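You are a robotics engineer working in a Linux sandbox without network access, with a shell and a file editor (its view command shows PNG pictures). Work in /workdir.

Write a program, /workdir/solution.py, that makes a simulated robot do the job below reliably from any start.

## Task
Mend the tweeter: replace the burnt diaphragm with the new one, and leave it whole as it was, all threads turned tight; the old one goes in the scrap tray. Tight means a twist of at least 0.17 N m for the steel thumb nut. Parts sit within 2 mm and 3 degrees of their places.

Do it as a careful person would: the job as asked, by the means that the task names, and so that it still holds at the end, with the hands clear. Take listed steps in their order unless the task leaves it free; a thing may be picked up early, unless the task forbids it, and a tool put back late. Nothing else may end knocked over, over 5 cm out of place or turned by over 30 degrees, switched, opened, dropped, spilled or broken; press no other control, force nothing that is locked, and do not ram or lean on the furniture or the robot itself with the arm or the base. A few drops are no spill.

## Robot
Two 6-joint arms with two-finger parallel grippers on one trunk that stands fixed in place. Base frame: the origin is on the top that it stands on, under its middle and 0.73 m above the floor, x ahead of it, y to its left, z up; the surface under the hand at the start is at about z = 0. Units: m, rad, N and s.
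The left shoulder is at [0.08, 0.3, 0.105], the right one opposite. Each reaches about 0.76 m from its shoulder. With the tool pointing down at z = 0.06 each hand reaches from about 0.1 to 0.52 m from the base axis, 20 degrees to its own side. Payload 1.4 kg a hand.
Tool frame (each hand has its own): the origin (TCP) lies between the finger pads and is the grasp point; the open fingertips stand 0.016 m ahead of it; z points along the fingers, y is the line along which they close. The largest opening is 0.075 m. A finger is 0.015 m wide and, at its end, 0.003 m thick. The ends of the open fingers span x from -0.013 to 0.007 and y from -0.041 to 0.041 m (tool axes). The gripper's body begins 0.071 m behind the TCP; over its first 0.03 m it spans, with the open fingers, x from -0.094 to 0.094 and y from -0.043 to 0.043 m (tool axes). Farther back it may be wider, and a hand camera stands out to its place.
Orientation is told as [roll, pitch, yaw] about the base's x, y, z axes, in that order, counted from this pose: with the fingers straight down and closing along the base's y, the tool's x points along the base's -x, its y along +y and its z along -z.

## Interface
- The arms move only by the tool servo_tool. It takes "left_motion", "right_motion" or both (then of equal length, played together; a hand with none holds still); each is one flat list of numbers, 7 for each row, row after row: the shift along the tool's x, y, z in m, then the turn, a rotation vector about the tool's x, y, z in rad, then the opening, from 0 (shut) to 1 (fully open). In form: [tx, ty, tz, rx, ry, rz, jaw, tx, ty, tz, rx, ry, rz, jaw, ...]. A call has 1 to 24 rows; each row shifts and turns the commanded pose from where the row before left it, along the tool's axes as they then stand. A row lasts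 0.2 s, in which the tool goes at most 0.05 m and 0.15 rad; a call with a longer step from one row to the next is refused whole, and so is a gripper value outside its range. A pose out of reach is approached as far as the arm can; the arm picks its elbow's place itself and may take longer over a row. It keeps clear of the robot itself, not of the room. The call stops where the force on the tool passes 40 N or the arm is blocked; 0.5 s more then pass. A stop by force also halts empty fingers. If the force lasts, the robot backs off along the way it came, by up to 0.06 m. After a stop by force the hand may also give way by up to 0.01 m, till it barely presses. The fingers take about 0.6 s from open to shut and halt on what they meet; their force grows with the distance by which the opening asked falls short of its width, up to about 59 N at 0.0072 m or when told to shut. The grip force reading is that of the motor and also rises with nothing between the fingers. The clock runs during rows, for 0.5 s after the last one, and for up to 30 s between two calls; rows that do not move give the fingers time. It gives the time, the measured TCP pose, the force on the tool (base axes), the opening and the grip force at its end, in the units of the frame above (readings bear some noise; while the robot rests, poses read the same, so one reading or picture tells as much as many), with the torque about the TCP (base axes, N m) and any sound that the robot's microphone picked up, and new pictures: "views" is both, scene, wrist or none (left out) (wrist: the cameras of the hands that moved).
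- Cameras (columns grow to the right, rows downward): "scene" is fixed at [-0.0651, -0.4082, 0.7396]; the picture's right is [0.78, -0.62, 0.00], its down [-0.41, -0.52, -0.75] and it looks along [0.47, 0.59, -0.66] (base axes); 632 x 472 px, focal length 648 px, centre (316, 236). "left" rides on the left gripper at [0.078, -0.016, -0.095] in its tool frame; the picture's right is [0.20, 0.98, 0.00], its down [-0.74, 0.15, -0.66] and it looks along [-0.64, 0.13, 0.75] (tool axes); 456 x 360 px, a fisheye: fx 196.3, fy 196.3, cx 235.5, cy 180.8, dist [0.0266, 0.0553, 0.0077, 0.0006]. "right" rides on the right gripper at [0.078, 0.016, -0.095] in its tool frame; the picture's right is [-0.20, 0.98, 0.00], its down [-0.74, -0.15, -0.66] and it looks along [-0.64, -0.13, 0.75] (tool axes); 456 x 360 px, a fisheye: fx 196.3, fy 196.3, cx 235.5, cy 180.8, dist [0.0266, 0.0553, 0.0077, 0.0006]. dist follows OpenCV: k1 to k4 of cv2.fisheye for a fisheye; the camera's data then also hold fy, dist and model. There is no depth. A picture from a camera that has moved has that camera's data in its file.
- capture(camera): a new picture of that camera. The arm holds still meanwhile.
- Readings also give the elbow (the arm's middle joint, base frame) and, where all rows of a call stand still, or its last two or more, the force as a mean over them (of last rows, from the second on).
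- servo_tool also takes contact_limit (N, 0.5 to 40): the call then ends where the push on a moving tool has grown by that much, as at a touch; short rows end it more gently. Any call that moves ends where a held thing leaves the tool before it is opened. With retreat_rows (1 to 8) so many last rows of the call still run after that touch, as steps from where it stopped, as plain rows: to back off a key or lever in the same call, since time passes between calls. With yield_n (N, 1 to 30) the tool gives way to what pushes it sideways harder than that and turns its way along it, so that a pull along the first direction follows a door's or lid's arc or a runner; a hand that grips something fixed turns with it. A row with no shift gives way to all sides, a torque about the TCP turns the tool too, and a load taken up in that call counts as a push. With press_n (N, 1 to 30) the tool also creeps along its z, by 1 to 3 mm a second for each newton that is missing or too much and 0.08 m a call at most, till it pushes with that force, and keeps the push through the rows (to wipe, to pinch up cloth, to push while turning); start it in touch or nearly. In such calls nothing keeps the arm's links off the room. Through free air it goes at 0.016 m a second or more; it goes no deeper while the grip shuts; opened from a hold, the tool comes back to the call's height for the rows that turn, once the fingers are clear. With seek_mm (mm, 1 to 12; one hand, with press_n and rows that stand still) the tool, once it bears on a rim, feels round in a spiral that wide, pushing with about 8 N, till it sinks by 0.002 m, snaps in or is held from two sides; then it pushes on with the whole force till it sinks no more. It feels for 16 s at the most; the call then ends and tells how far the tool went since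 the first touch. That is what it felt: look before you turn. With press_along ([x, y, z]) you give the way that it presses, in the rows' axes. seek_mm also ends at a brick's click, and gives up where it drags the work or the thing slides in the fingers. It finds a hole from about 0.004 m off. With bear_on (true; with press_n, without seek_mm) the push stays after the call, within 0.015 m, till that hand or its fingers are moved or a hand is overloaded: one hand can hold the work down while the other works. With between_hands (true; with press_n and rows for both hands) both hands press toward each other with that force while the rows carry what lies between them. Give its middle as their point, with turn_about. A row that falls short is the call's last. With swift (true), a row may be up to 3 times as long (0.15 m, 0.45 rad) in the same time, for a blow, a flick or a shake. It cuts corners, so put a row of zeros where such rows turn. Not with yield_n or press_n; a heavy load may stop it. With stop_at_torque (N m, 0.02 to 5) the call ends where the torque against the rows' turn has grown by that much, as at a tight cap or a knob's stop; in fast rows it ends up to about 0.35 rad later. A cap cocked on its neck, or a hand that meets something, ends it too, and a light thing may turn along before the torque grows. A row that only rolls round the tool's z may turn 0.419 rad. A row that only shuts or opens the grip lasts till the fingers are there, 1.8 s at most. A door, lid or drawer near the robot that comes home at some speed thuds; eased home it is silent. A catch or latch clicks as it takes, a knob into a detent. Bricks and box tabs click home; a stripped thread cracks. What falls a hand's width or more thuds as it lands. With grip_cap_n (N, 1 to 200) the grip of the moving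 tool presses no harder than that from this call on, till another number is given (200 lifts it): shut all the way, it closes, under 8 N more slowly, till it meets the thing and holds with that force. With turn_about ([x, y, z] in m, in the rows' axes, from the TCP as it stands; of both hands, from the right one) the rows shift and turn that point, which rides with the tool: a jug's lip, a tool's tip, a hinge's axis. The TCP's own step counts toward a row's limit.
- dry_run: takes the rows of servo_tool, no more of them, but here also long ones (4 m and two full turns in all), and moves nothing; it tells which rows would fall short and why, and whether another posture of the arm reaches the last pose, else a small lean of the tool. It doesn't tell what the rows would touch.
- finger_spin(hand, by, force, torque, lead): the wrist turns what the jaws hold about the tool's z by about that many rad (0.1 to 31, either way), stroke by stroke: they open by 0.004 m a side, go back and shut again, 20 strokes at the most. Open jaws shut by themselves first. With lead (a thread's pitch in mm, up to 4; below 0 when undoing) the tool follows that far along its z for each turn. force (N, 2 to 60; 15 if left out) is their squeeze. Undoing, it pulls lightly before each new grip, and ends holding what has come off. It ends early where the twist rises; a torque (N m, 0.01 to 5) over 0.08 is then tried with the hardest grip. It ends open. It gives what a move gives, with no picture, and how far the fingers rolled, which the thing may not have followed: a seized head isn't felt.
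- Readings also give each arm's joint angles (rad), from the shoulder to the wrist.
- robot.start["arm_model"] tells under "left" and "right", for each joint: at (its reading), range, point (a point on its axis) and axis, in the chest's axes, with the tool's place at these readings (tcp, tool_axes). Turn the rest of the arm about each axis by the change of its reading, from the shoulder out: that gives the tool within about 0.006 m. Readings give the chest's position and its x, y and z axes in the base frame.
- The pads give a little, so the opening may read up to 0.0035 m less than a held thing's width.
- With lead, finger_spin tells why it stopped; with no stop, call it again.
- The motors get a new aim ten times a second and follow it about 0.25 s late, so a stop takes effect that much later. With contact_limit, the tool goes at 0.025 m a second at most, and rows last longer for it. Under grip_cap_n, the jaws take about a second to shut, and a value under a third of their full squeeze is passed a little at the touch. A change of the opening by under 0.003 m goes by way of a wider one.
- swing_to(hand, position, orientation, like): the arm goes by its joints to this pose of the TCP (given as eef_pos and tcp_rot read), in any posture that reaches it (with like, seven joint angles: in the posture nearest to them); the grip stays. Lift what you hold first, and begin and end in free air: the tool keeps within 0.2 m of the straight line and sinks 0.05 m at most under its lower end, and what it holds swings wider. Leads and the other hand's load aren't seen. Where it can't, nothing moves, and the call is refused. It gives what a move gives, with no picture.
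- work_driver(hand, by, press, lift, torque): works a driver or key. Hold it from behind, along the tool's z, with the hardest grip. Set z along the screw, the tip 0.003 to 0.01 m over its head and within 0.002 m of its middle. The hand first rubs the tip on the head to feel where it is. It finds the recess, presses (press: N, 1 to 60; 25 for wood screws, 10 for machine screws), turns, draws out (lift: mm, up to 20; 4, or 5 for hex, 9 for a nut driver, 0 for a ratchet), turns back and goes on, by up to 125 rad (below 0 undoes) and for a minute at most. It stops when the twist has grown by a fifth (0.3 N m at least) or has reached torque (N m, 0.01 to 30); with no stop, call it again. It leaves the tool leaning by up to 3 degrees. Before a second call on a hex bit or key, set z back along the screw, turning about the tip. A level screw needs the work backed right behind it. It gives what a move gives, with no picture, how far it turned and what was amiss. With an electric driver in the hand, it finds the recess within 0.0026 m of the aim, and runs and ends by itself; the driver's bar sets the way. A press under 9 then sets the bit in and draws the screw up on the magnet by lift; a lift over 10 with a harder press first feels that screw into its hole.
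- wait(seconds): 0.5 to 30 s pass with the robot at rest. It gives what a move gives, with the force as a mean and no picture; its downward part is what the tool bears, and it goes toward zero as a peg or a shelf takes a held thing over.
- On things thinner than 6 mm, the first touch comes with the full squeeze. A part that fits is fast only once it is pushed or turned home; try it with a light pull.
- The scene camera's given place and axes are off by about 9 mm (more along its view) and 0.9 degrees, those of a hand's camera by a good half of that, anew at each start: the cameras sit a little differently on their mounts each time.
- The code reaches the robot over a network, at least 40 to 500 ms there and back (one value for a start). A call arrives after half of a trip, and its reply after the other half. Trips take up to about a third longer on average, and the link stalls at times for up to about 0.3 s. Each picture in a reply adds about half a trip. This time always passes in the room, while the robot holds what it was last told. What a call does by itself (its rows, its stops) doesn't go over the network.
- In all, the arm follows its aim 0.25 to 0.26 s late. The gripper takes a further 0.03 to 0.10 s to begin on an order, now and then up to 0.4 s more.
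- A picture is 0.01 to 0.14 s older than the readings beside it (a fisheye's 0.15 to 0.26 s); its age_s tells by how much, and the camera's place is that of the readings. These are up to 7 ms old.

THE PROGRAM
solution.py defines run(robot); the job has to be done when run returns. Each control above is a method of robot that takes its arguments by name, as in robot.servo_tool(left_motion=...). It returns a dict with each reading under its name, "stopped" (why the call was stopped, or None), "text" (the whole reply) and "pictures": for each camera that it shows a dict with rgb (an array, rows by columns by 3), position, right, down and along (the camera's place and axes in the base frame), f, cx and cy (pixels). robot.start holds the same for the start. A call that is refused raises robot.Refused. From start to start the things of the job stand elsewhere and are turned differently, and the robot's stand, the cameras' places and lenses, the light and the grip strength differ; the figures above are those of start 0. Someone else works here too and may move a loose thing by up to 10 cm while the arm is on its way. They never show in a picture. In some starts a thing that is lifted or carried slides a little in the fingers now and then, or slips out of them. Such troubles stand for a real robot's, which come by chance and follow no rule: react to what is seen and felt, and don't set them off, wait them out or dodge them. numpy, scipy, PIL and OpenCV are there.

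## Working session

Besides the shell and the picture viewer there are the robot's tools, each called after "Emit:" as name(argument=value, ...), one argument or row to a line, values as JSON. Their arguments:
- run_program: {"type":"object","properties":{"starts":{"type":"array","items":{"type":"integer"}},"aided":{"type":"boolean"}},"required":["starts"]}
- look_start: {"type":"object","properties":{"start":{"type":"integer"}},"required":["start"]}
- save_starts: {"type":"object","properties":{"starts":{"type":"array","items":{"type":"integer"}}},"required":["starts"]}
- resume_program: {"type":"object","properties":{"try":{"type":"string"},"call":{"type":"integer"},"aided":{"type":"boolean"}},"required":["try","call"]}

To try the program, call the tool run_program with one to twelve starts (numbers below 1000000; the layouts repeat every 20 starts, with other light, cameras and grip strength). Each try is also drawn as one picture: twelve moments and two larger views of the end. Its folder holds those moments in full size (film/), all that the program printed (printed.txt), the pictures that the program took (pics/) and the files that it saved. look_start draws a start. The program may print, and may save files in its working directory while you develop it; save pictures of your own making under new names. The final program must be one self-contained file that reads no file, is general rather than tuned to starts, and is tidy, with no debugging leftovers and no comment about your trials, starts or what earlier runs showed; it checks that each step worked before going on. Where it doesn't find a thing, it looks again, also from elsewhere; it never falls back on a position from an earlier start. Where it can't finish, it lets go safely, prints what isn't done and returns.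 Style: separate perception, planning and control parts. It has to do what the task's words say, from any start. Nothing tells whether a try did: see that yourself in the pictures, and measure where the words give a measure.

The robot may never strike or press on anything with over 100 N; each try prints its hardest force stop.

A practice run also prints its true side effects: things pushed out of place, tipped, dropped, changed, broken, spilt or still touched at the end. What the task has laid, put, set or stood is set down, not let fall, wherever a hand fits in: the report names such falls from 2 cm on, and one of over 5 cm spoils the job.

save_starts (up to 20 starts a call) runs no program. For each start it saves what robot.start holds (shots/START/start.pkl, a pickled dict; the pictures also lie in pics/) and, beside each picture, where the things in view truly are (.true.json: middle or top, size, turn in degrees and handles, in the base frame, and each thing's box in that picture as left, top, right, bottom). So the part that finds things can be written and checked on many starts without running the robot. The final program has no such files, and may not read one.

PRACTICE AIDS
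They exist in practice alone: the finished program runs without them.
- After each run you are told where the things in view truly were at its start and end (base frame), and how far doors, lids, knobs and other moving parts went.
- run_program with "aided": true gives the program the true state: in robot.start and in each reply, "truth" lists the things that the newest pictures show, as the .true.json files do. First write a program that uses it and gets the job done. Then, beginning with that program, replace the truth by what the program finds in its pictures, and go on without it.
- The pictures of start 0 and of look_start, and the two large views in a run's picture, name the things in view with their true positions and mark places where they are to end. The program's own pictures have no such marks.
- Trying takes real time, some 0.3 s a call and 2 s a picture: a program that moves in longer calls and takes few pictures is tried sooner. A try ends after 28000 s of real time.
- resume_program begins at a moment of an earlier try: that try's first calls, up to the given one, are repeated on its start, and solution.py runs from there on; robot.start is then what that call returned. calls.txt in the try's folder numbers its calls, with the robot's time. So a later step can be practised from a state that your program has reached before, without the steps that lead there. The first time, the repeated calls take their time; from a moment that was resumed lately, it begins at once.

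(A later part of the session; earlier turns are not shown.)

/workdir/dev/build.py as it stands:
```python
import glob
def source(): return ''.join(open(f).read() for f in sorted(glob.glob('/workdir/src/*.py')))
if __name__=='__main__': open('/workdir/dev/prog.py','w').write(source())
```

```bash
cd /workdir; ls; wc -l src/*.py; python3 dev/build.py; cat dev/stub.py; ls runs | tail -5; df -h /workdir | tail -1
```

```text
bak
dev
pics
runs
shots
solution.py
src
src_v0
start0
v
   161 src/a_geometry.py
   211 src/b_things.py
   821 src/c_perception.py
   394 src/d_planning.py
   127 src/e_control.py
   490 src/f_job.py
  2204 total
import sys; sys.path.insert(0,'/workdir/dev'); import wrap
def run(robot): wrap.go(robot)
021_start96
022_start100
022_start101
022_start102
023_start96
/dev/vda        252G  3.1G   79G   4% /
```

```bash
cd /workdir; cat src/a_geometry.py src/b_things.py
```

```text
from itertools import product

import cv2
import numpy as np
from scipy import ndimage
from scipy.spatial import ConvexHull
from scipy.spatial.transform import Rotation

UP = np.array([0.0, 0.0, 1.0])
UPSIDE_DOWN = np.diag([-1.0, 1.0, -1.0])


class Trouble(Exception):
    """A step did not work out."""


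def turn(vector):
    """Rotation matrix of a rotation vector."""
    return cv2.Rodrigues(np.asarray(vector, float))[0]


def turn_vector(matrix):
    """Rotation vector of a rotation matrix."""
    return Rotation.from_matrix(matrix).as_rotvec()


def frame(position=(0, 0, 0), axes=None):
    """Homogeneous matrix of a place and its axes."""
    result = np.eye(4)
    result[:3, 3] = position
    if axes is not None:
        u, _, v = np.linalg.svd(axes)
        result[:3, :3] = u @ v
    return result


def inverse(pose):
    result = np.eye(4)
    result[:3, :3] = pose[:3, :3].T
    result[:3, 3] = -pose[:3, :3].T @ pose[:3, 3]
    return result


def carry(pose, points):
    """Points given in the frame `pose`, told in the outer frame."""
    return np.asarray(points) @ pose[:3, :3].T + pose[:3, 3]


def shifted(pose, shift):
    result = pose.copy()
    result[:3, 3] += shift
    return result


def upright(x, y, z, yaw=0.0):
    return frame((x, y, z), turn(UP * yaw))


def gap(target, pose):
    """Shift and rotation vector, in the outer frame, that lead from pose to target."""
    return np.r_[target[:3, 3] - pose[:3, 3], turn_vector(target[:3, :3] @ pose[:3, :3].T)]


def nudged(pose, step):
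    """The pose after a step as `gap` tells it."""
    result = shifted(pose, step[:3])
    result[:3, :3] = turn(step[3:]) @ pose[:3, :3]
    return result


def hand_pose(position, yaw, lean=0.0):
    """Tool pose with the fingers down; `lean` tips them away from the camera's side."""
    return frame(position, turn(UP * yaw) @ turn((0, -lean, 0)) @ UPSIDE_DOWN)


def hand_yaw(pose):
    return np.arctan2(-pose[0, 1], pose[1, 1])


def hand_lean(pose):
    return np.arctan2(pose[:3, 2] @ heading(hand_yaw(pose)), -pose[2, 2])


def yaw_of(pose):
    return np.arctan2(pose[1, 0], pose[0, 0])


def between(start, end, pace, turn_pace):
    """Even steps from one pose to another, the latter included."""
    step = gap(end, start)
    count = int(np.ceil(max(norm(step[:3]) / pace, norm(step[3:]) / turn_pace, 1)))
    return [nudged(start, step * i / count) for i in range(1, count + 1)]


def heading(angle):
    return np.array([np.cos(angle), np.sin(angle), 0.0])


def wrap(angle, period=2 * np.pi):
    return (angle + period / 2) % period - period / 2


def norm(vector, axis=None):
    return np.linalg.norm(vector, axis=axis)


def apart(place, other):
    """Distance as seen from above."""
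    return norm(np.asarray(place)[..., :2] - np.asarray(other)[..., :2], -1)


class Linkage:
    """The arm's nominal kinematics, over its six real joints."""

    def __init__(self, start, side):
        model = start["arm_model"][side]
        chest = frame(start["chest position"], np.array(start["chest axes"]).T)
        self.used = [i for i, axis in enumerate(model["axis"]) if norm(axis) > 0.5]
        self.home = np.array(model["at"])[self.used]
        self.limits = np.array(model["range"])[self.used]
        self.limits[2, 0] = max(self.limits[2, 0], 0.5)  # A stretched elbow spoils the force reading.
        self.points = carry(chest, np.array(model["point"])[self.used])
        axes = np.array(model["axis"])[self.used] @ chest[:3, :3].T
        self.axes = axes / norm(axes, 1)[:, None]
        self.tool = chest @ frame(model["tcp"], np.array(model["tool_axes"]).T)

    def chain(self, joints):
        """Tool pose, and a point on and the direction of each joint's axis."""
        pose, points, axes = np.eye(4), [], []
        for point, axis, angle in zip(self.points, self.axes, joints - self.home):
            points.append(carry(pose, point))
            axes.append(pose[:3, :3] @ axis)
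            step = np.eye(4)
            step[:3, :3] = turn(axis * angle)
            step[:3, 3] = point - step[:3, :3] @ point
            pose = pose @ step
        return pose @ self.tool, np.array(points), np.array(axes)

    def solve(self, target, joints, low=-np.inf, high=np.inf):
        """Joint angles near `joints` that give the target pose, and how far they miss it.

        Where the bounds do not allow the pose, its turn gives way rather than its place.
        """
        joints, weights = np.clip(joints, low, high), np.repeat((1.0, 0.03), 3)
        for _ in range(40):
            pose, points, axes = self.chain(joints)
            error = gap(target, pose) * weights
            slopes = np.hstack([np.cross(axes, pose[:3, 3] - points), axes]) * weights
            free = np.ones(6, bool)
            for _ in range(3):
                used = slopes * free[:, None]
                step = np.linalg.solve(used @ used.T + 1e-7 * np.eye(6), used @ error)
                free &= ~((joints <= low) & (step < 0) | (joints >= high) & (step > 0))
            if np.abs(step).max() < 1e-6:
                break
            joints = np.clip(joints + step * min(1.0, 0.3 / np.abs(step).max()), low, high)
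        return joints, norm(error)

    def bearing(self, position):
        """The direction in which the arm stretches to reach a place."""
        return np.arctan2(position[1] - self.points[0][1], position[0] - self.points[0][0])


# ---------------------------------------------------------------------------------------------
# What is known of the things: sizes in metres, each from its foot
# ---------------------------------------------------------------------------------------------

class Solid:
    """A convex body. `rim` rows hold a point, its outward normal and the rim's direction."""

    def __init__(self, corners, rim=()):
        self.corners = np.asarray(corners, float)
        self.planes = np.unique(ConvexHull(self.corners).equations.round(9), axis=0)
        self.rim = np.reshape(rim, (-1, 9))

    def distance(self, points):
        return (points @ self.planes[:, :3].T + self.planes[:, 3]).max(axis=-1)

    def meet(self, eye, rays):
        """After how many of their lengths rays from the eye enter the body, and its normal there."""
        slope = rays @ self.planes[:, :3].T
        slope = np.where(np.abs(slope) < 1e-12, 1e-12, slope)
        meeting = -(self.planes[:, :3] @ eye + self.planes[:, 3]) / slope
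        entries = np.where(slope < 0, meeting, 0)
        entry, leaving = entries.max(-1), np.where(slope > 0, meeting, np.inf).min(-1)
        return np.where(entry < leaving, entry, np.inf), self.planes[entries.argmax(-1), :3]

    def crossed(self, eye, rays):
        return np.isfinite(self.meet(eye, rays)[0])


def circle(radius, z, centre=(0, 0)):
    count = max(16, int(radius * 1500))
    angles = np.arange(count) * 2 * np.pi / count
    outward = np.c_[np.cos(angles), np.sin(angles), np.zeros(count)]
    return np.hstack([np.r_[centre, z] + radius * outward, outward, np.cross(UP, outward)])


def rectangle(half, z, corner):
    rows = []
    for quarter in range(4):
        outward = heading(quarter * np.pi / 2)
        along = np.cross(UP, outward)
        reach = half[1 - quarter % 2] - corner
        rows += [np.r_[outward * half[quarter % 2] + along * step + UP * z, outward, along]
                 for step in np.linspace(-reach, reach, int(reach / 0.004))]
    return np.array(rows)


def drum(radius, low, high, centre=(0, 0)):
    rim = np.vstack([circle(radius, low, centre), circle(radius, high, centre)])
    return Solid(rim[:, :3], rim)


def block(x_range, y_range, z_range, rim=()):
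    return Solid([(x, y, z) for x in x_range for y in y_range for z in z_range], rim)


def placed(pose, rim):
    axes = pose[:3, :3].T
    return np.hstack([carry(pose, rim[:, :3]), rim[:, 3:6] @ axes, rim[:, 6:] @ axes])


class Kind:
    """A sort of thing: its bodies, those that show its colour, and how the fingers take it.

    `grip` holds the fingertips' height over its foot, and how far beyond the TCP its axis crosses
    the middle of the pads. `leans` lists the hand's leans that suit it, the best first. `waist` is
    the height of the middle of its widest part. `sign` holds radius and height of an edge that
    shows on one of its two faces only.
    """

    def __init__(self, name, solids, colour=None, coloured=None, width=0.0, grip=None, leans=(),
                 sign=None):
        self.name, self.solids, self.colour, self.sign = name, solids, colour, sign
        self.coloured = solids if coloured is None else coloured
        self.width, self.grip, self.leans = width, grip, leans
        self.outline = np.vstack([np.zeros((0, 9))] + [solid.rim for solid in self.coloured])
        self.points = np.vstack([solid.rim[:, :3] for solid in solids])
        self.radius = norm(self.points[:, :2], 1).max()
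        self.height = self.points[:, 2].max()
        self.waist = solids[0].corners[:, 2].mean()


class Thing:
    """A thing in the world. It may ride on a carrier: the magnet or the arm."""

    def __init__(self, kind, pose, carrier=None):
        self.kind, self.lost = kind, False
        self.put(pose, carrier)

    def put(self, pose, carrier=None):
        self.carrier = carrier
        self.local = pose if carrier is None else inverse(carrier.pose) @ pose

    @property
    def pose(self):
        return self.local if self.carrier is None else self.carrier.pose @ self.local

    @property
    def foot(self):
        return self.pose[:3, 3]

    @property
    def axis(self):
        return self.pose[:3, 2]

    @property
    def points(self):
        return carry(self.pose, self.kind.points)

    @property
    def bottom(self):
        return self.points[:, 2].min()

    @property
    def top(self):
        return self.points[:, 2].max()

    @property
    def middle(self):
        return carry(self.pose, UP * self.kind.height / 2)

    @property
    def toppled(self):
        return self.axis[2] < 0.6

    @property
    def upturned(self):
        return self.axis[2] < -0.6

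    @property
    def astray(self):
        """Whether it is loose, but does not stand flat on the board."""
        return self.carrier is None and (self.axis[2] < 0.995 or self.foot[2] > BOARD_TOP + 0.003)

    def adjoins(self, other):
        return apart(self.middle, other.middle) < self.kind.radius + other.kind.radius + 0.025

    def contains(self, point):
        point = carry(inverse(self.pose), point)
        return any(solid.distance(point) < 0 for solid in self.kind.solids)

    def depth(self, eye, points, solids=None):
        """Where lines of sight from the eye meet the thing: 1 is at the points themselves."""
        back = inverse(self.pose)
        eye, points = carry(back, eye), carry(back, points)
        return np.min([solid.meet(eye, points - eye)[0] for solid in solids or self.kind.solids], 0)

    def crossed(self, eye, points, solids=None):
        return np.isfinite(self.depth(eye, points, solids))


def resting(kind, axes, place):
    """The pose in which a thing with these axes rests with its middle over a place."""
    pose = frame(place - axes[:, 2] * kind.height / 2, axes)
    return shifted(pose, UP * (place[2] - carry(pose, kind.points)[:, 2].min()))


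BOARD_TOP = 0.011
BOARD_HALF = np.array([0.1626, 0.368])
BOARD_CORNER = 0.04
BOARD_RIM = rectangle(BOARD_HALF, 0.0, BOARD_CORNER)

PLATE_TOP = 0.036
CAP_SEAT = 0.048
COVER_TOP = 0.029
COVER_WALL = 0.004
STUD_TOP = 0.0763
STUD_ANGLES = np.arange(3) * 2 * np.pi / 3
STUD_PLACES = np.array([0.043 * heading(angle) for angle in STUD_ANGLES])
THREAD_PITCH = 0.0008
THREAD_LENGTH = 0.0048
TRAY_HALF = np.array([0.06, 0.048])
TRAY_WALL = 0.004
POLE_HEIGHT = 0.005

MAGNET_BODY = [drum(0.056, 0.006, 0.027), drum(0.053, 0.027, PLATE_TOP)]
STUDS = [drum(0.0026, PLATE_TOP, STUD_TOP, place[:2]) for place in STUD_PLACES]
MAGNET = Kind("magnet", MAGNET_BODY + STUDS, "dark", MAGNET_BODY)
COVER = Kind("rear cover", [drum(0.055, 0, COVER_TOP), drum(0.015, COVER_TOP, 0.044)], "dark",
             width=0.030, grip=(0.031, 0.009), leans=(0.25, 0.32), sign=(0.055 - COVER_WALL, 0))
NUT = Kind("thumb nut", [drum(0.0123, 0.013, 0.0248), drum(0.0063, 0.003, 0.013),
                         drum(0.0085, 0, 0.003)], coloured=[],
           width=0.0245, grip=(0.0045, 0.0), leans=(0.22, 0.3, 0.1, 0.45, -0.1))
CAP = Kind("damper cap", [drum(0.0275, 0, 0.0115)], "yellow", [drum(0.0277, 0.0092, 0.0107)],
           width=0.055, grip=(0.0028, 0.011), leans=(0.12, 0.2), sign=(0.02, 0))
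TOPPLED_CAP = Kind(CAP.name, [drum(0.0282, 0, 0.0115)], "dark")
DIAPHRAGM_BODY = [drum(0.028, 0.0003, 0.012), drum(0.021, 0.012, 0.018)]
NEW = Kind("new diaphragm", DIAPHRAGM_BODY, "red",
           width=0.056, grip=(0.003, 0.011), leans=(0.1, 0.17), sign=(0.021, 0.018))
BURNT = Kind("burnt diaphragm", DIAPHRAGM_BODY, "brown",
             width=0.056, grip=(0.003, 0.011), leans=(0.15, 0.22))
TRAY = Kind("scrap tray",
            [block((-0.06, 0.06), (-0.048, 0.048), (0, 0.024),
                   np.vstack([rectangle(TRAY_HALF, z, 0.008) for z in (0, 0.024)]))], "yellow")

MAX_OPENING = 0.075
FINGERTIP = np.array([0.0038, 0.0022, 0.016])
FINGER = np.array([(0.006, -0.001, 0.018), (0.006, 0.005, 0.018), (-0.008, -0.001, 0.018),
                   (-0.008, 0.005, 0.018), (0.007, -0.001, -0.06), (0.005, 0.026, -0.052),
                   (-0.08, -0.001, -0.06), (-0.08, 0.026, -0.052), (0.005, 0.026, -0.075),
                   (0.005, -0.001, -0.075)])
PALM = block((-0.1, 0), (-0.066, 0.066), (-0.3, -0.064))
CAMERA = block((0.06, 0.098), (-0.036, 0.004), (-0.115, -0.08))
WRIST = drum(0.085, -0.22, -0.14)
HAND_CORNERS = np.vstack([CAMERA.corners] + [
    (x, y, z) for x, z in ((0.006, 0.018), (-0.008, 0.018), (-0.097, -0.068)) for y in (-0.043, 0.043)])


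def fingers(opening):
    return [Solid((FINGER + (0, opening / 2, 0)) * (1, side, 1)) for side in (1, -1)]
```

```bash
cd /workdir; sed -n 1,420p src/c_perception.py
```

```text
# ---------------------------------------------------------------------------------------------
# Perception
# ---------------------------------------------------------------------------------------------

class View:
    """A picture of the hand's camera, with the camera's place in the tool and in the world."""

    def __init__(self, picture, opening, mount):
        self.rgb = picture["rgb"].astype(np.float32)
        self.focal, self.lens = picture["f"], picture["dist"]
        self.centre = np.array([picture["cx"], picture["cy"]])
        self.read = camera_pose(picture)
        self.pose, self.mount = self.read, mount
        self.opening, self.hand = opening, fingers(opening) + [PALM]
        red, green, blue = np.moveaxis(self.rgb, 2, 0)
        self.grey = (red + green + blue) / 3
        tint = (blue - red) / (blue + red + 10)
        bluish = tint >= min(0.1, tint.max())
        self.board = tint / max(np.median(tint[bluish]), 0.1)
        redness = (red - green) / (red + green + 10)
        brown = (ndimage.gaussian_filter(redness, 0.8) - np.median(redness[bluish]) - 0.12) / 0.085
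        brown = np.clip(brown, 0, 1) * (brown < 2.5) * (self.grey < 0.8 * np.median(self.grey[bluish]))
        # For each colour: an image for placing edges, and one that is near 1 on that colour.
        self.cues = {"dark": (red - blue, 1 - self.board),
                     "red": (red - green, redness / 0.38),
                     "brown": (50 * brown, brown),
                     "yellow": (green - blue, (green - blue) / (green + blue + 10) / 0.55)}

    @property
    def eye(self):
        return self.pose[:3, 3]

    @property
    def tool(self):
        return self.pose @ inverse(self.mount)

    def bend(self, angle):
        return angle * np.polyval(np.r_[self.lens[::-1], 1], angle * angle)

    def pixels(self, points):
        """Pixels of points that are told in the camera's frame."""
        radius = np.hypot(points[..., 0], points[..., 1]) + 1e-12
        scale = self.focal * self.bend(np.arctan2(radius, points[..., 2])) / radius
        return points[..., :2] * scale[..., None] + self.centre

    def project(self, points):
        return self.pixels(carry(inverse(self.pose), points))

    def rays(self, pixels):
        offset = (pixels - self.centre) / self.focal
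        radius = norm(offset, -1)[..., None] + 1e-12
        table = np.linspace(0, 1.5, 3000)
        angle = np.interp(radius, self.bend(table), table)
        return np.concatenate([offset * np.sin(angle) / radius, np.cos(angle)], -1)

    def on_level(self, pixels, level):
        """The points at this height that the pixels show."""
        rays = self.rays(pixels) @ self.pose[:3, :3].T
        return self.eye + rays * (level - self.eye[2]) / np.minimum(rays[..., 2:], -1e-3)

    def sample(self, image, pixels):
        return ndimage.map_coordinates(image, [pixels[..., 1], pixels[..., 0]], order=1,
                                       mode="nearest")

    def clear(self, pixels):
        """Which pixels lie in the picture and do not show the hand."""
        size = np.array(self.grey.shape[::-1])
        inside = (pixels > 3).all(-1) & (pixels < size - 4).all(-1)
        inside &= norm(pixels - self.centre, -1) < size[0] / 2
        rays = self.rays(pixels) @ self.mount[:3, :3].T
        return inside & ~np.any([part.crossed(self.mount[:3, 3], rays) for part in self.hand], 0)

    def plan(self, plane, half, cell):
        """A grid on a plane, as points in the world and as pixels."""
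        x, y = (np.arange(-round(size / cell), round(size / cell) + 1) * cell for size in half)
        x, y = np.meshgrid(x, y, indexing="ij")
        points = carry(plane, np.stack([x, y, np.zeros_like(x)], -1))
        return points, self.project(points)

    def edges(self, rim, cue, window):
        """Seeks the edge of a colour across a rim: which rows show it, where, and the normals."""
        pixels = self.project(rim[:, :3])
        along = self.project(rim[:, :3] + 1e-4 * rim[:, 6:]) - pixels
        outward = self.project(rim[:, :3] + 1e-4 * rim[:, 3:6]) - pixels
        normals = np.c_[along[:, 1], -along[:, 0]] / (norm(along, 1)[:, None] + 1e-12)
        normals *= np.sign((normals * outward).sum(1))[:, None]
        steps = np.arange(-window - 3, window + 3.01, 0.5)
        lines = pixels[:, None] + normals[:, None] * steps[:, None]
        fall = -2 * ndimage.gaussian_filter1d(self.sample(cue[0], lines), 1.6, axis=1, order=1)
        share = self.sample(cue[1], lines)
        score = np.where((np.roll(share, 5, 1) > 0.6) & (np.roll(share, -5, 1) < 0.5), fall, 0)
        rows, best = np.arange(len(rim)), score[:, 6:-6].argmax(1) + 6
        before, peak, after = (fall[rows, best + step] for step in (-1, 0, 1))
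        fine = np.clip(0.5 * (before - after) / (before - 2 * peak + after - 1e-9), -1, 1)
        found = pixels + normals * (steps[best] + 0.5 * fine - 0.13)[:, None]
        shown = (score[rows, best] > 3) & (peak >= before) & (peak >= after)
        shown &= self.clear(pixels) & self.clear(found)
        return shown, found[shown], normals[shown]

    def outline(self, thing, others):
        """The rim points of a thing that form its outline here and that no other thing hides."""
        rim = placed(thing.pose, thing.kind.outline)
        beside = rim[:, :3] + 0.0004 * rim[:, 3:6]
        free = self.clear(self.project(beside))
        free &= ~thing.crossed(self.eye, beside, thing.kind.coloured)
        for other in others:
            free &= ~other.crossed(self.eye, beside)
        return thing.kind.outline[free]


def camera_pose(picture):
    return frame(picture["position"], np.c_[picture["right"], picture["down"], picture["along"]])


def robust_step(residuals, state, prior, information, noise, window):
    """One robust Gauss-Newton step. Gives the new state and its information."""
    first = residuals(state)
    slopes = np.array([residuals(state + 1e-6 * unit) - first for unit in np.eye(len(state))]).T
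    slopes, start = slopes * 1e6, state
    for tolerance in np.array([3, 3, 1, 1, 1, 1]) * max(window / 5, 0.4):
        error = first + slopes @ (state - start)
        weights = 1 / noise ** 2 / (1 + (error / (tolerance * np.where(noise < 0.5, 2.5, 1))) ** 2)
        total = information + slopes.T @ (slopes * weights[:, None])
        state = state - np.linalg.solve(
            total, information @ (state - prior) + slopes.T @ (weights * error))
    return state, total


def find_fingertips(view):
    """The fingertips that stand out against the board: points in the tool, and their pixels."""
    points, pixels = [], []
    to_camera = inverse(view.mount)
    lengths, widths = np.arange(-32, 22, 0.25), np.arange(-26, 26, 0.25)
    for side in (1, -1):
        tip = (FINGERTIP + (0, view.opening / 2, 0)) * (1, side, 1)
        expected = view.pixels(carry(to_camera, tip))
        ahead = expected - view.pixels(carry(to_camera, tip + (0, side * 0.001, -0.015)))
        ahead /= norm(ahead)
        across = np.array([-ahead[1], ahead[0]])
        patch = expected + lengths[:, None, None] * ahead + widths[:, None] * across
        labels = ndimage.label(view.sample(view.board, patch) < 0.5)[0]
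        if not labels[0].any():
            continue
        finger = labels == np.bincount(labels[0][labels[0] > 0]).argmax()
        end, width = np.flatnonzero(finger.any(1))[-1], finger.sum(1) * 0.25
        if not (50 <= end <= len(lengths) - 12 and 2.5 < width[end - 16] < 10
                and 6 < width[end - 48] < 17):
            continue
        warmth = view.sample(view.cues["dark"][0], patch)
        middle = int(np.flatnonzero(finger[end - 8]).mean())
        beyond = warmth[end + 8:end + 12, max(middle - 8, 0):middle + 8]
        level = (np.median(beyond) + np.median(warmth[end - 48][finger[end - 48]])) / 2
        labels = ndimage.label(warmth > level)[0]
        finger = labels == labels[end - 16, int(np.flatnonzero(finger[end - 16]).mean())]
        end = np.flatnonzero(finger.any(1))[-1]
        if 12 < end <= len(lengths) - 4:
            middle = np.nonzero(finger[end - 12:end - 5])[1].mean()
            points.append(tip)
            pixels.append(expected + lengths[end] * ahead + (widths[0] + 0.25 * middle) * across)
    return np.reshape(points, (-1, 3)), np.reshape(pixels, (-1, 2))


class Calibration:
    """Tells where the tool truly is. A Kalman filter learns the arm's errors from the pictures.

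    The world is tied to the board as it is first seen. The state holds the joints' offsets, their
    sag, the base's shift and tilt, the camera's mounting, the tweeter's place, and the joints'
    play, which is new in every picture.
    """

    OFFSETS, SAG, SHIFT, TILT = slice(0, 6), slice(6, 9), slice(9, 12), slice(12, 14)
    MOUNT, TWEETER, PLAY = slice(14, 20), slice(20, 22), slice(22, 28)
    SPREAD = np.r_[0.06, 0.02, 0.02, 0.06, 0.04, 0.04, 0.01, 0.02, 0.02, 0.03, 0.03, 0.015,
                   0.01, 0.02, [0.006] * 3, [0.01] * 3, 0.02, 0.02, [0.0015] * 3, [0.002] * 3]

    def __init__(self, start):
        self.linkage = Linkage(start, "left")
        self.told_mount = inverse(self.linkage.tool) @ camera_pose(start["pictures"]["left"])
        self.margins = np.full(6, 0.03)
        self.reset()

    def reset(self):
        self.state = np.zeros(len(self.SPREAD))
        self.state[self.SAG] = 0.015, 0.04, 0.01
        self.covariance = np.diag(self.SPREAD ** 2)

    def levers(self, joints):
        tool, points, axes = self.linkage.chain(joints)
        moments = np.cross(UP, (points[5] + tool[:3, 3]) / 2 - points[1:4])
        return (moments * axes[1:4]).sum(1) - (0.4, 0.27, 0.04)

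    def twist(self, state, levers):
        return state[self.OFFSETS] + state[self.PLAY] + np.r_[0, state[self.SAG] * levers, 0, 0]

    def base(self, state):
        return frame(state[self.SHIFT], turn(np.r_[state[self.TILT], 0]))

    def mount(self, state=None):
        return nudged(self.told_mount, (self.state if state is None else state)[self.MOUNT])

    def tool(self, joints, state=None, levers=None):
        """The true pose of the tool at these joint readings."""
        state = self.state if state is None else state
        levers = self.levers(joints) if levers is None else levers
        return self.base(state) @ self.linkage.chain(joints + self.twist(state, levers))[0]

    def joints(self, target, near):
        """The readings that bring the tool to a pose or near it, and their room to the limits."""
        target, joints = inverse(self.base(self.state)) @ target, near
        for _ in range(2):
            twist = self.twist(self.state, self.levers(joints))
            low = self.linkage.limits[:, 0] + np.maximum(twist, 0) + self.margins
            high = self.linkage.limits[:, 1] + np.minimum(twist, 0) - self.margins
            true, miss = self.linkage.solve(target, joints + twist, low, high)
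            joints = true - twist
        return joints, np.minimum(true - low, high - true).min() - miss

    def spare_wrist(self):
        """Keeps the wrist's joints farther from their ends from now on."""
        self.margins[3:] = min(self.margins[3] + 0.05, 0.25)

    def forget(self, part):
        self.covariance[part], self.covariance[:, part] = 0, 0
        self.covariance[part, part] = np.diag(self.SPREAD[part] ** 2)

    def absorb(self, view, near, board, tweeter, others, windows, tips=False, cue=None):
        """Learns from a picture and gives it its true pose. Tells the share of edges that agree.

        `tweeter` lists the magnet and what is fixed on it, `others` the things that hide edges.
        """
        joints = self.linkage.solve(view.read @ inverse(self.told_mount), near)[0]
        levers = self.levers(joints)
        self.forget(self.PLAY)
        self.state = np.r_[self.state[:self.PLAY.start], np.zeros(6)]
        self.covariance[self.TWEETER, self.TWEETER] += np.eye(2) * 0.00005 ** 2
        prior, state, information = self.state, self.state, np.linalg.inv(self.covariance)
        tip_points, tip_pixels = find_fingertips(view) if tips else (np.zeros((0, 3)), 0)
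        edge = placed(board, BOARD_RIM) * np.r_[1, 1, 1, -1, -1, -1, 1, 1, 1]

        def camera(x):
            return self.tool(joints, x, levers) @ self.mount(x)

        def residuals(x):
            points = rim[:, :3] + np.outer(rides, np.r_[(x - prior)[self.TWEETER], 0])
            across = ((view.pixels(carry(inverse(camera(x)), points)) - found) * normals).sum(1)
            at_tips = view.pixels(carry(inverse(self.mount(x)), tip_points)) - tip_pixels
            return np.r_[across, at_tips.ravel()]

        for window in windows:
            view.pose, view.mount = camera(state), self.mount(state)
            free = view.clear(view.project(edge[:, :3]))
            for thing in tweeter + others:
                free &= ~thing.crossed(view.eye, edge[:, :3])
            rim = np.vstack([edge[free]] + [
                placed(thing.pose, view.outline(thing, [t for t in tweeter + others if t != thing]))
                for thing in tweeter])
            sought = rides = np.arange(len(rim)) >= free.sum()
            moved = rim.copy()
            moved[rides, :2] += (state - prior)[self.TWEETER]
            shown, found, normals = view.edges(moved, cue or view.cues["dark"], window)
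            rim, rides = rim[shown], rides[shown]
            noise = np.r_[np.full(len(rim), 0.6), np.full(2 * len(tip_points), 0.4)]
            state, total = robust_step(residuals, state, prior, information, noise, window)
        self.state, self.covariance = state, np.linalg.inv(total)
        view.pose, view.mount = camera(state), self.mount(state)
        error = np.abs(residuals(state))
        agree = error[:len(rim)] < 1
        view.board_support = (agree & ~rides).sum(), (~sought).sum()
        view.tweeter_support = (agree & rides).sum(), sought.sum()
        return (state - prior)[self.TWEETER]


def board_cue(view):
    """A cue whose only edge is the outer one of the largest blue patch."""
    blue = ndimage.binary_opening(ndimage.gaussian_filter(view.board, 1) > 0.5, iterations=2)
    labels = ndimage.label(blue)[0]
    if not labels.any():
        return None
    patch = ndimage.binary_fill_holes(labels == np.bincount(labels[labels > 0]).argmax())
    return -50.0 * patch, 1.0 - patch


def find_board(view, cue):
    """A rough pose of the board, from its patch as it lies on the table."""
    points, pixels = view.plan(upright(*view.eye[:2], BOARD_TOP), (0.75, 0.75), 0.008)
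    patch = points[(view.sample(cue[1], pixels) < 0.5) & view.clear(pixels)]
    if len(patch) < 1000:
        return None
    centre, size, angle = cv2.minAreaRect(patch[:, :2].astype(np.float32))
    yaw = np.radians(angle) + (np.pi / 2 if size[0] > size[1] else 0)
    return upright(*centre, BOARD_TOP, wrap(yaw, np.pi))


def disc(radius, cell, inner=-1.0):
    steps = np.arange(-int(radius / cell), int(radius / cell) + 1) * cell
    distance = np.hypot(steps[:, None], steps)
    return ((distance <= radius) & (distance > inner)).astype(np.float32)


def colour_patches(view, kind, board, others, level=BOARD_TOP, margin=0.0, on=None):
    """Places at a level where a thing of this colour and size seems to stand, each with a score.

    They lie `on` a given thing, or else on the board or up to `margin` in front of it or behind it.
    """
    cell, height = 0.003, kind.height / 2
    points, pixels = view.plan(shifted(board, UP * (level + height - BOARD_TOP)),
                               BOARD_HALF + (margin, 0), cell)
    if kind is NUT:
        colour, seen = standout(view, pixels, board, others)
        bare, colour, seen = colour < 0.3, colour > 0.5, seen > 0
    else:
        seen = view.clear(pixels)
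        for other in others:
            seen &= ~other.crossed(view.eye, points)
        bare = view.sample(view.board, pixels) > 0.5
        colour = view.sample(view.cues[kind.colour][1], pixels) > 0.65
    outside = beyond_board(board, view.on_level(pixels, BOARD_TOP))
    if kind.colour == "dark":
        seen &= outside < -0.004
        for name in ("red", "yellow"):
            colour &= view.sample(view.cues[name][1], pixels) < 0.6

    def share(mask, kernel):
        return cv2.filter2D((mask & seen).astype(np.float32), -1, kernel / kernel.sum())

    inner, outer = disc(kind.radius, cell), disc(kind.radius * 1.9, cell, kind.radius * 1.4)
    score = share(colour, inner) - share(bare, inner) - share(colour, outer)
    score *= (outside < margin - 0.01 if on is None
              else apart(points, on.foot) < on.kind.radius + 0.8 * kind.radius)
    patches = []
    while score.max() > 0.25 and len(patches) < 6:
        near = apart(points, points.reshape(-1, 3)[score.argmax()]) < 1.5 * kind.radius
        patches.append((points[near & (score > score.max() - 0.03)].mean(0) - UP * height, score.max()))
        score[near] = 0
    return patches


def ring_samples(image, radius, cell, count):
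    """For each cell of a grid, the values on a circle round it, with the circle's last."""
    shifts = [radius / cell * heading(angle) for angle in np.arange(count) * 2 * np.pi / count]
    return np.stack([cv2.warpAffine(image, np.float32([[1, 0, -x], [0, 1, -y]]), image.shape[::-1],
                                    borderMode=cv2.BORDER_REPLICATE) for x, y, _ in shifts], -1)


def ring_contrast(image, radius, cell, count):
    return (ring_samples(image, radius + 0.0009, cell, count)
            - ring_samples(image, radius - 0.0009, cell, count))


def nut_response(shade, cell, edge=0.0123, even=0.008):
    """High in the middle of a disc that has a dark bore, an edge at one radius and none at another."""
    core = cv2.GaussianBlur(shade, (0, 0), 0.0009 / cell)
    around = np.sort(ring_samples(core, 0.0052, cell, 12), -1)
    bore = np.clip(around[..., 1] - core, 0, 0.35)
    bore += 0.3 * np.clip(ring_contrast(shade, 0.0025, cell, 12), -0.1, 0.5).mean(-1)
    wanted, unwanted = (np.minimum(np.abs(ring_contrast(shade, radius, cell, 24)), 0.3).mean(-1)
                        for radius in (edge, even))
    return bore + 1.5 * (wanted - unwanted)


def flange_response(shade, cell):
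    """High in the middle of a nut that stands on its head."""
    return nut_response(shade, cell, 0.0085, 0.0123)


def hole_response(shade, cell):
    """High in the middle of a stud hole in an even surface, whatever shows through the hole."""
    edge = np.minimum(np.abs(ring_contrast(shade, 0.0028, cell, 16)), 0.35).mean(-1)
    outside = np.minimum(np.abs(ring_contrast(shade, 0.0055, cell, 16)), 0.35).mean(-1)
    return 2 * (edge - outside)


def find_mark(view, plane, reach, response, doubt=0.0):
    """The best answer to a filter on a plane, within reach of its origin: pixel and score.

    An answer at the end of the reach has to be better by `doubt` than one in the middle.
    """
    cell = 0.0004 if reach < 0.02 else 0.0007
    points, pixels = view.plan(plane, (reach + 0.014,) * 2, cell)
    score = response(np.log(view.sample(view.grey, pixels) + 8).astype(np.float32), cell)
    score = cv2.GaussianBlur(score, (0, 0), 0.8)
    offset = norm(points - plane[:3, 3], -1) / reach
    allowed = (offset < 1) & view.clear(pixels)
    row, column = np.unravel_index(np.where(allowed, score - doubt * offset, -9).argmax(), score.shape)
    if not allowed[row, column]:
        return None, 0.0
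    near = np.s_[row - 2:row + 3, column - 2:column + 3]
    weights = np.maximum(score[near] - 0.9 * score[row, column], 0)[..., None] + 1e-12
    return (pixels[near] * weights).sum((0, 1)) / weights.sum(), score[row, column]


def find_holes(view, cover, reach):
    """The cover's stud holes on the camera's side, as marks: view, point of the cover, pixel."""
    toward, holes = carry(inverse(cover.pose), view.eye)[:2], []
    for place in STUD_PLACES:
        if place[:2] @ toward > -0.3 * norm(place) * norm(toward):
            point = place + UP * COVER_TOP
            pixel, score = find_mark(view, cover.pose @ frame(point), reach, hole_response)
            if score > 0.35:
                holes.append((view, point, pixel))
    return holes


def find_bore(view, nut, reach):
    """The pixel of the bore in the upper end of a standing nut, and its score."""
    if nut.toppled:
        return find_mark(view, nut.pose, reach, flange_response, 14 * reach)
    return find_mark(view, nut.pose @ frame(UP * NUT.height), reach, nut_response, 14 * reach)


def match_standing(view, nut, reach):
    """The middle of a nut that stands on a known level near its place, and the score of its bore."""
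    pixel, score = find_bore(view, nut, reach)
    if pixel is None:
        return nut.middle, 0.0
    return view.on_level(pixel, nut.middle[2] + NUT.height / 2) - UP * NUT.height / 2, score
```

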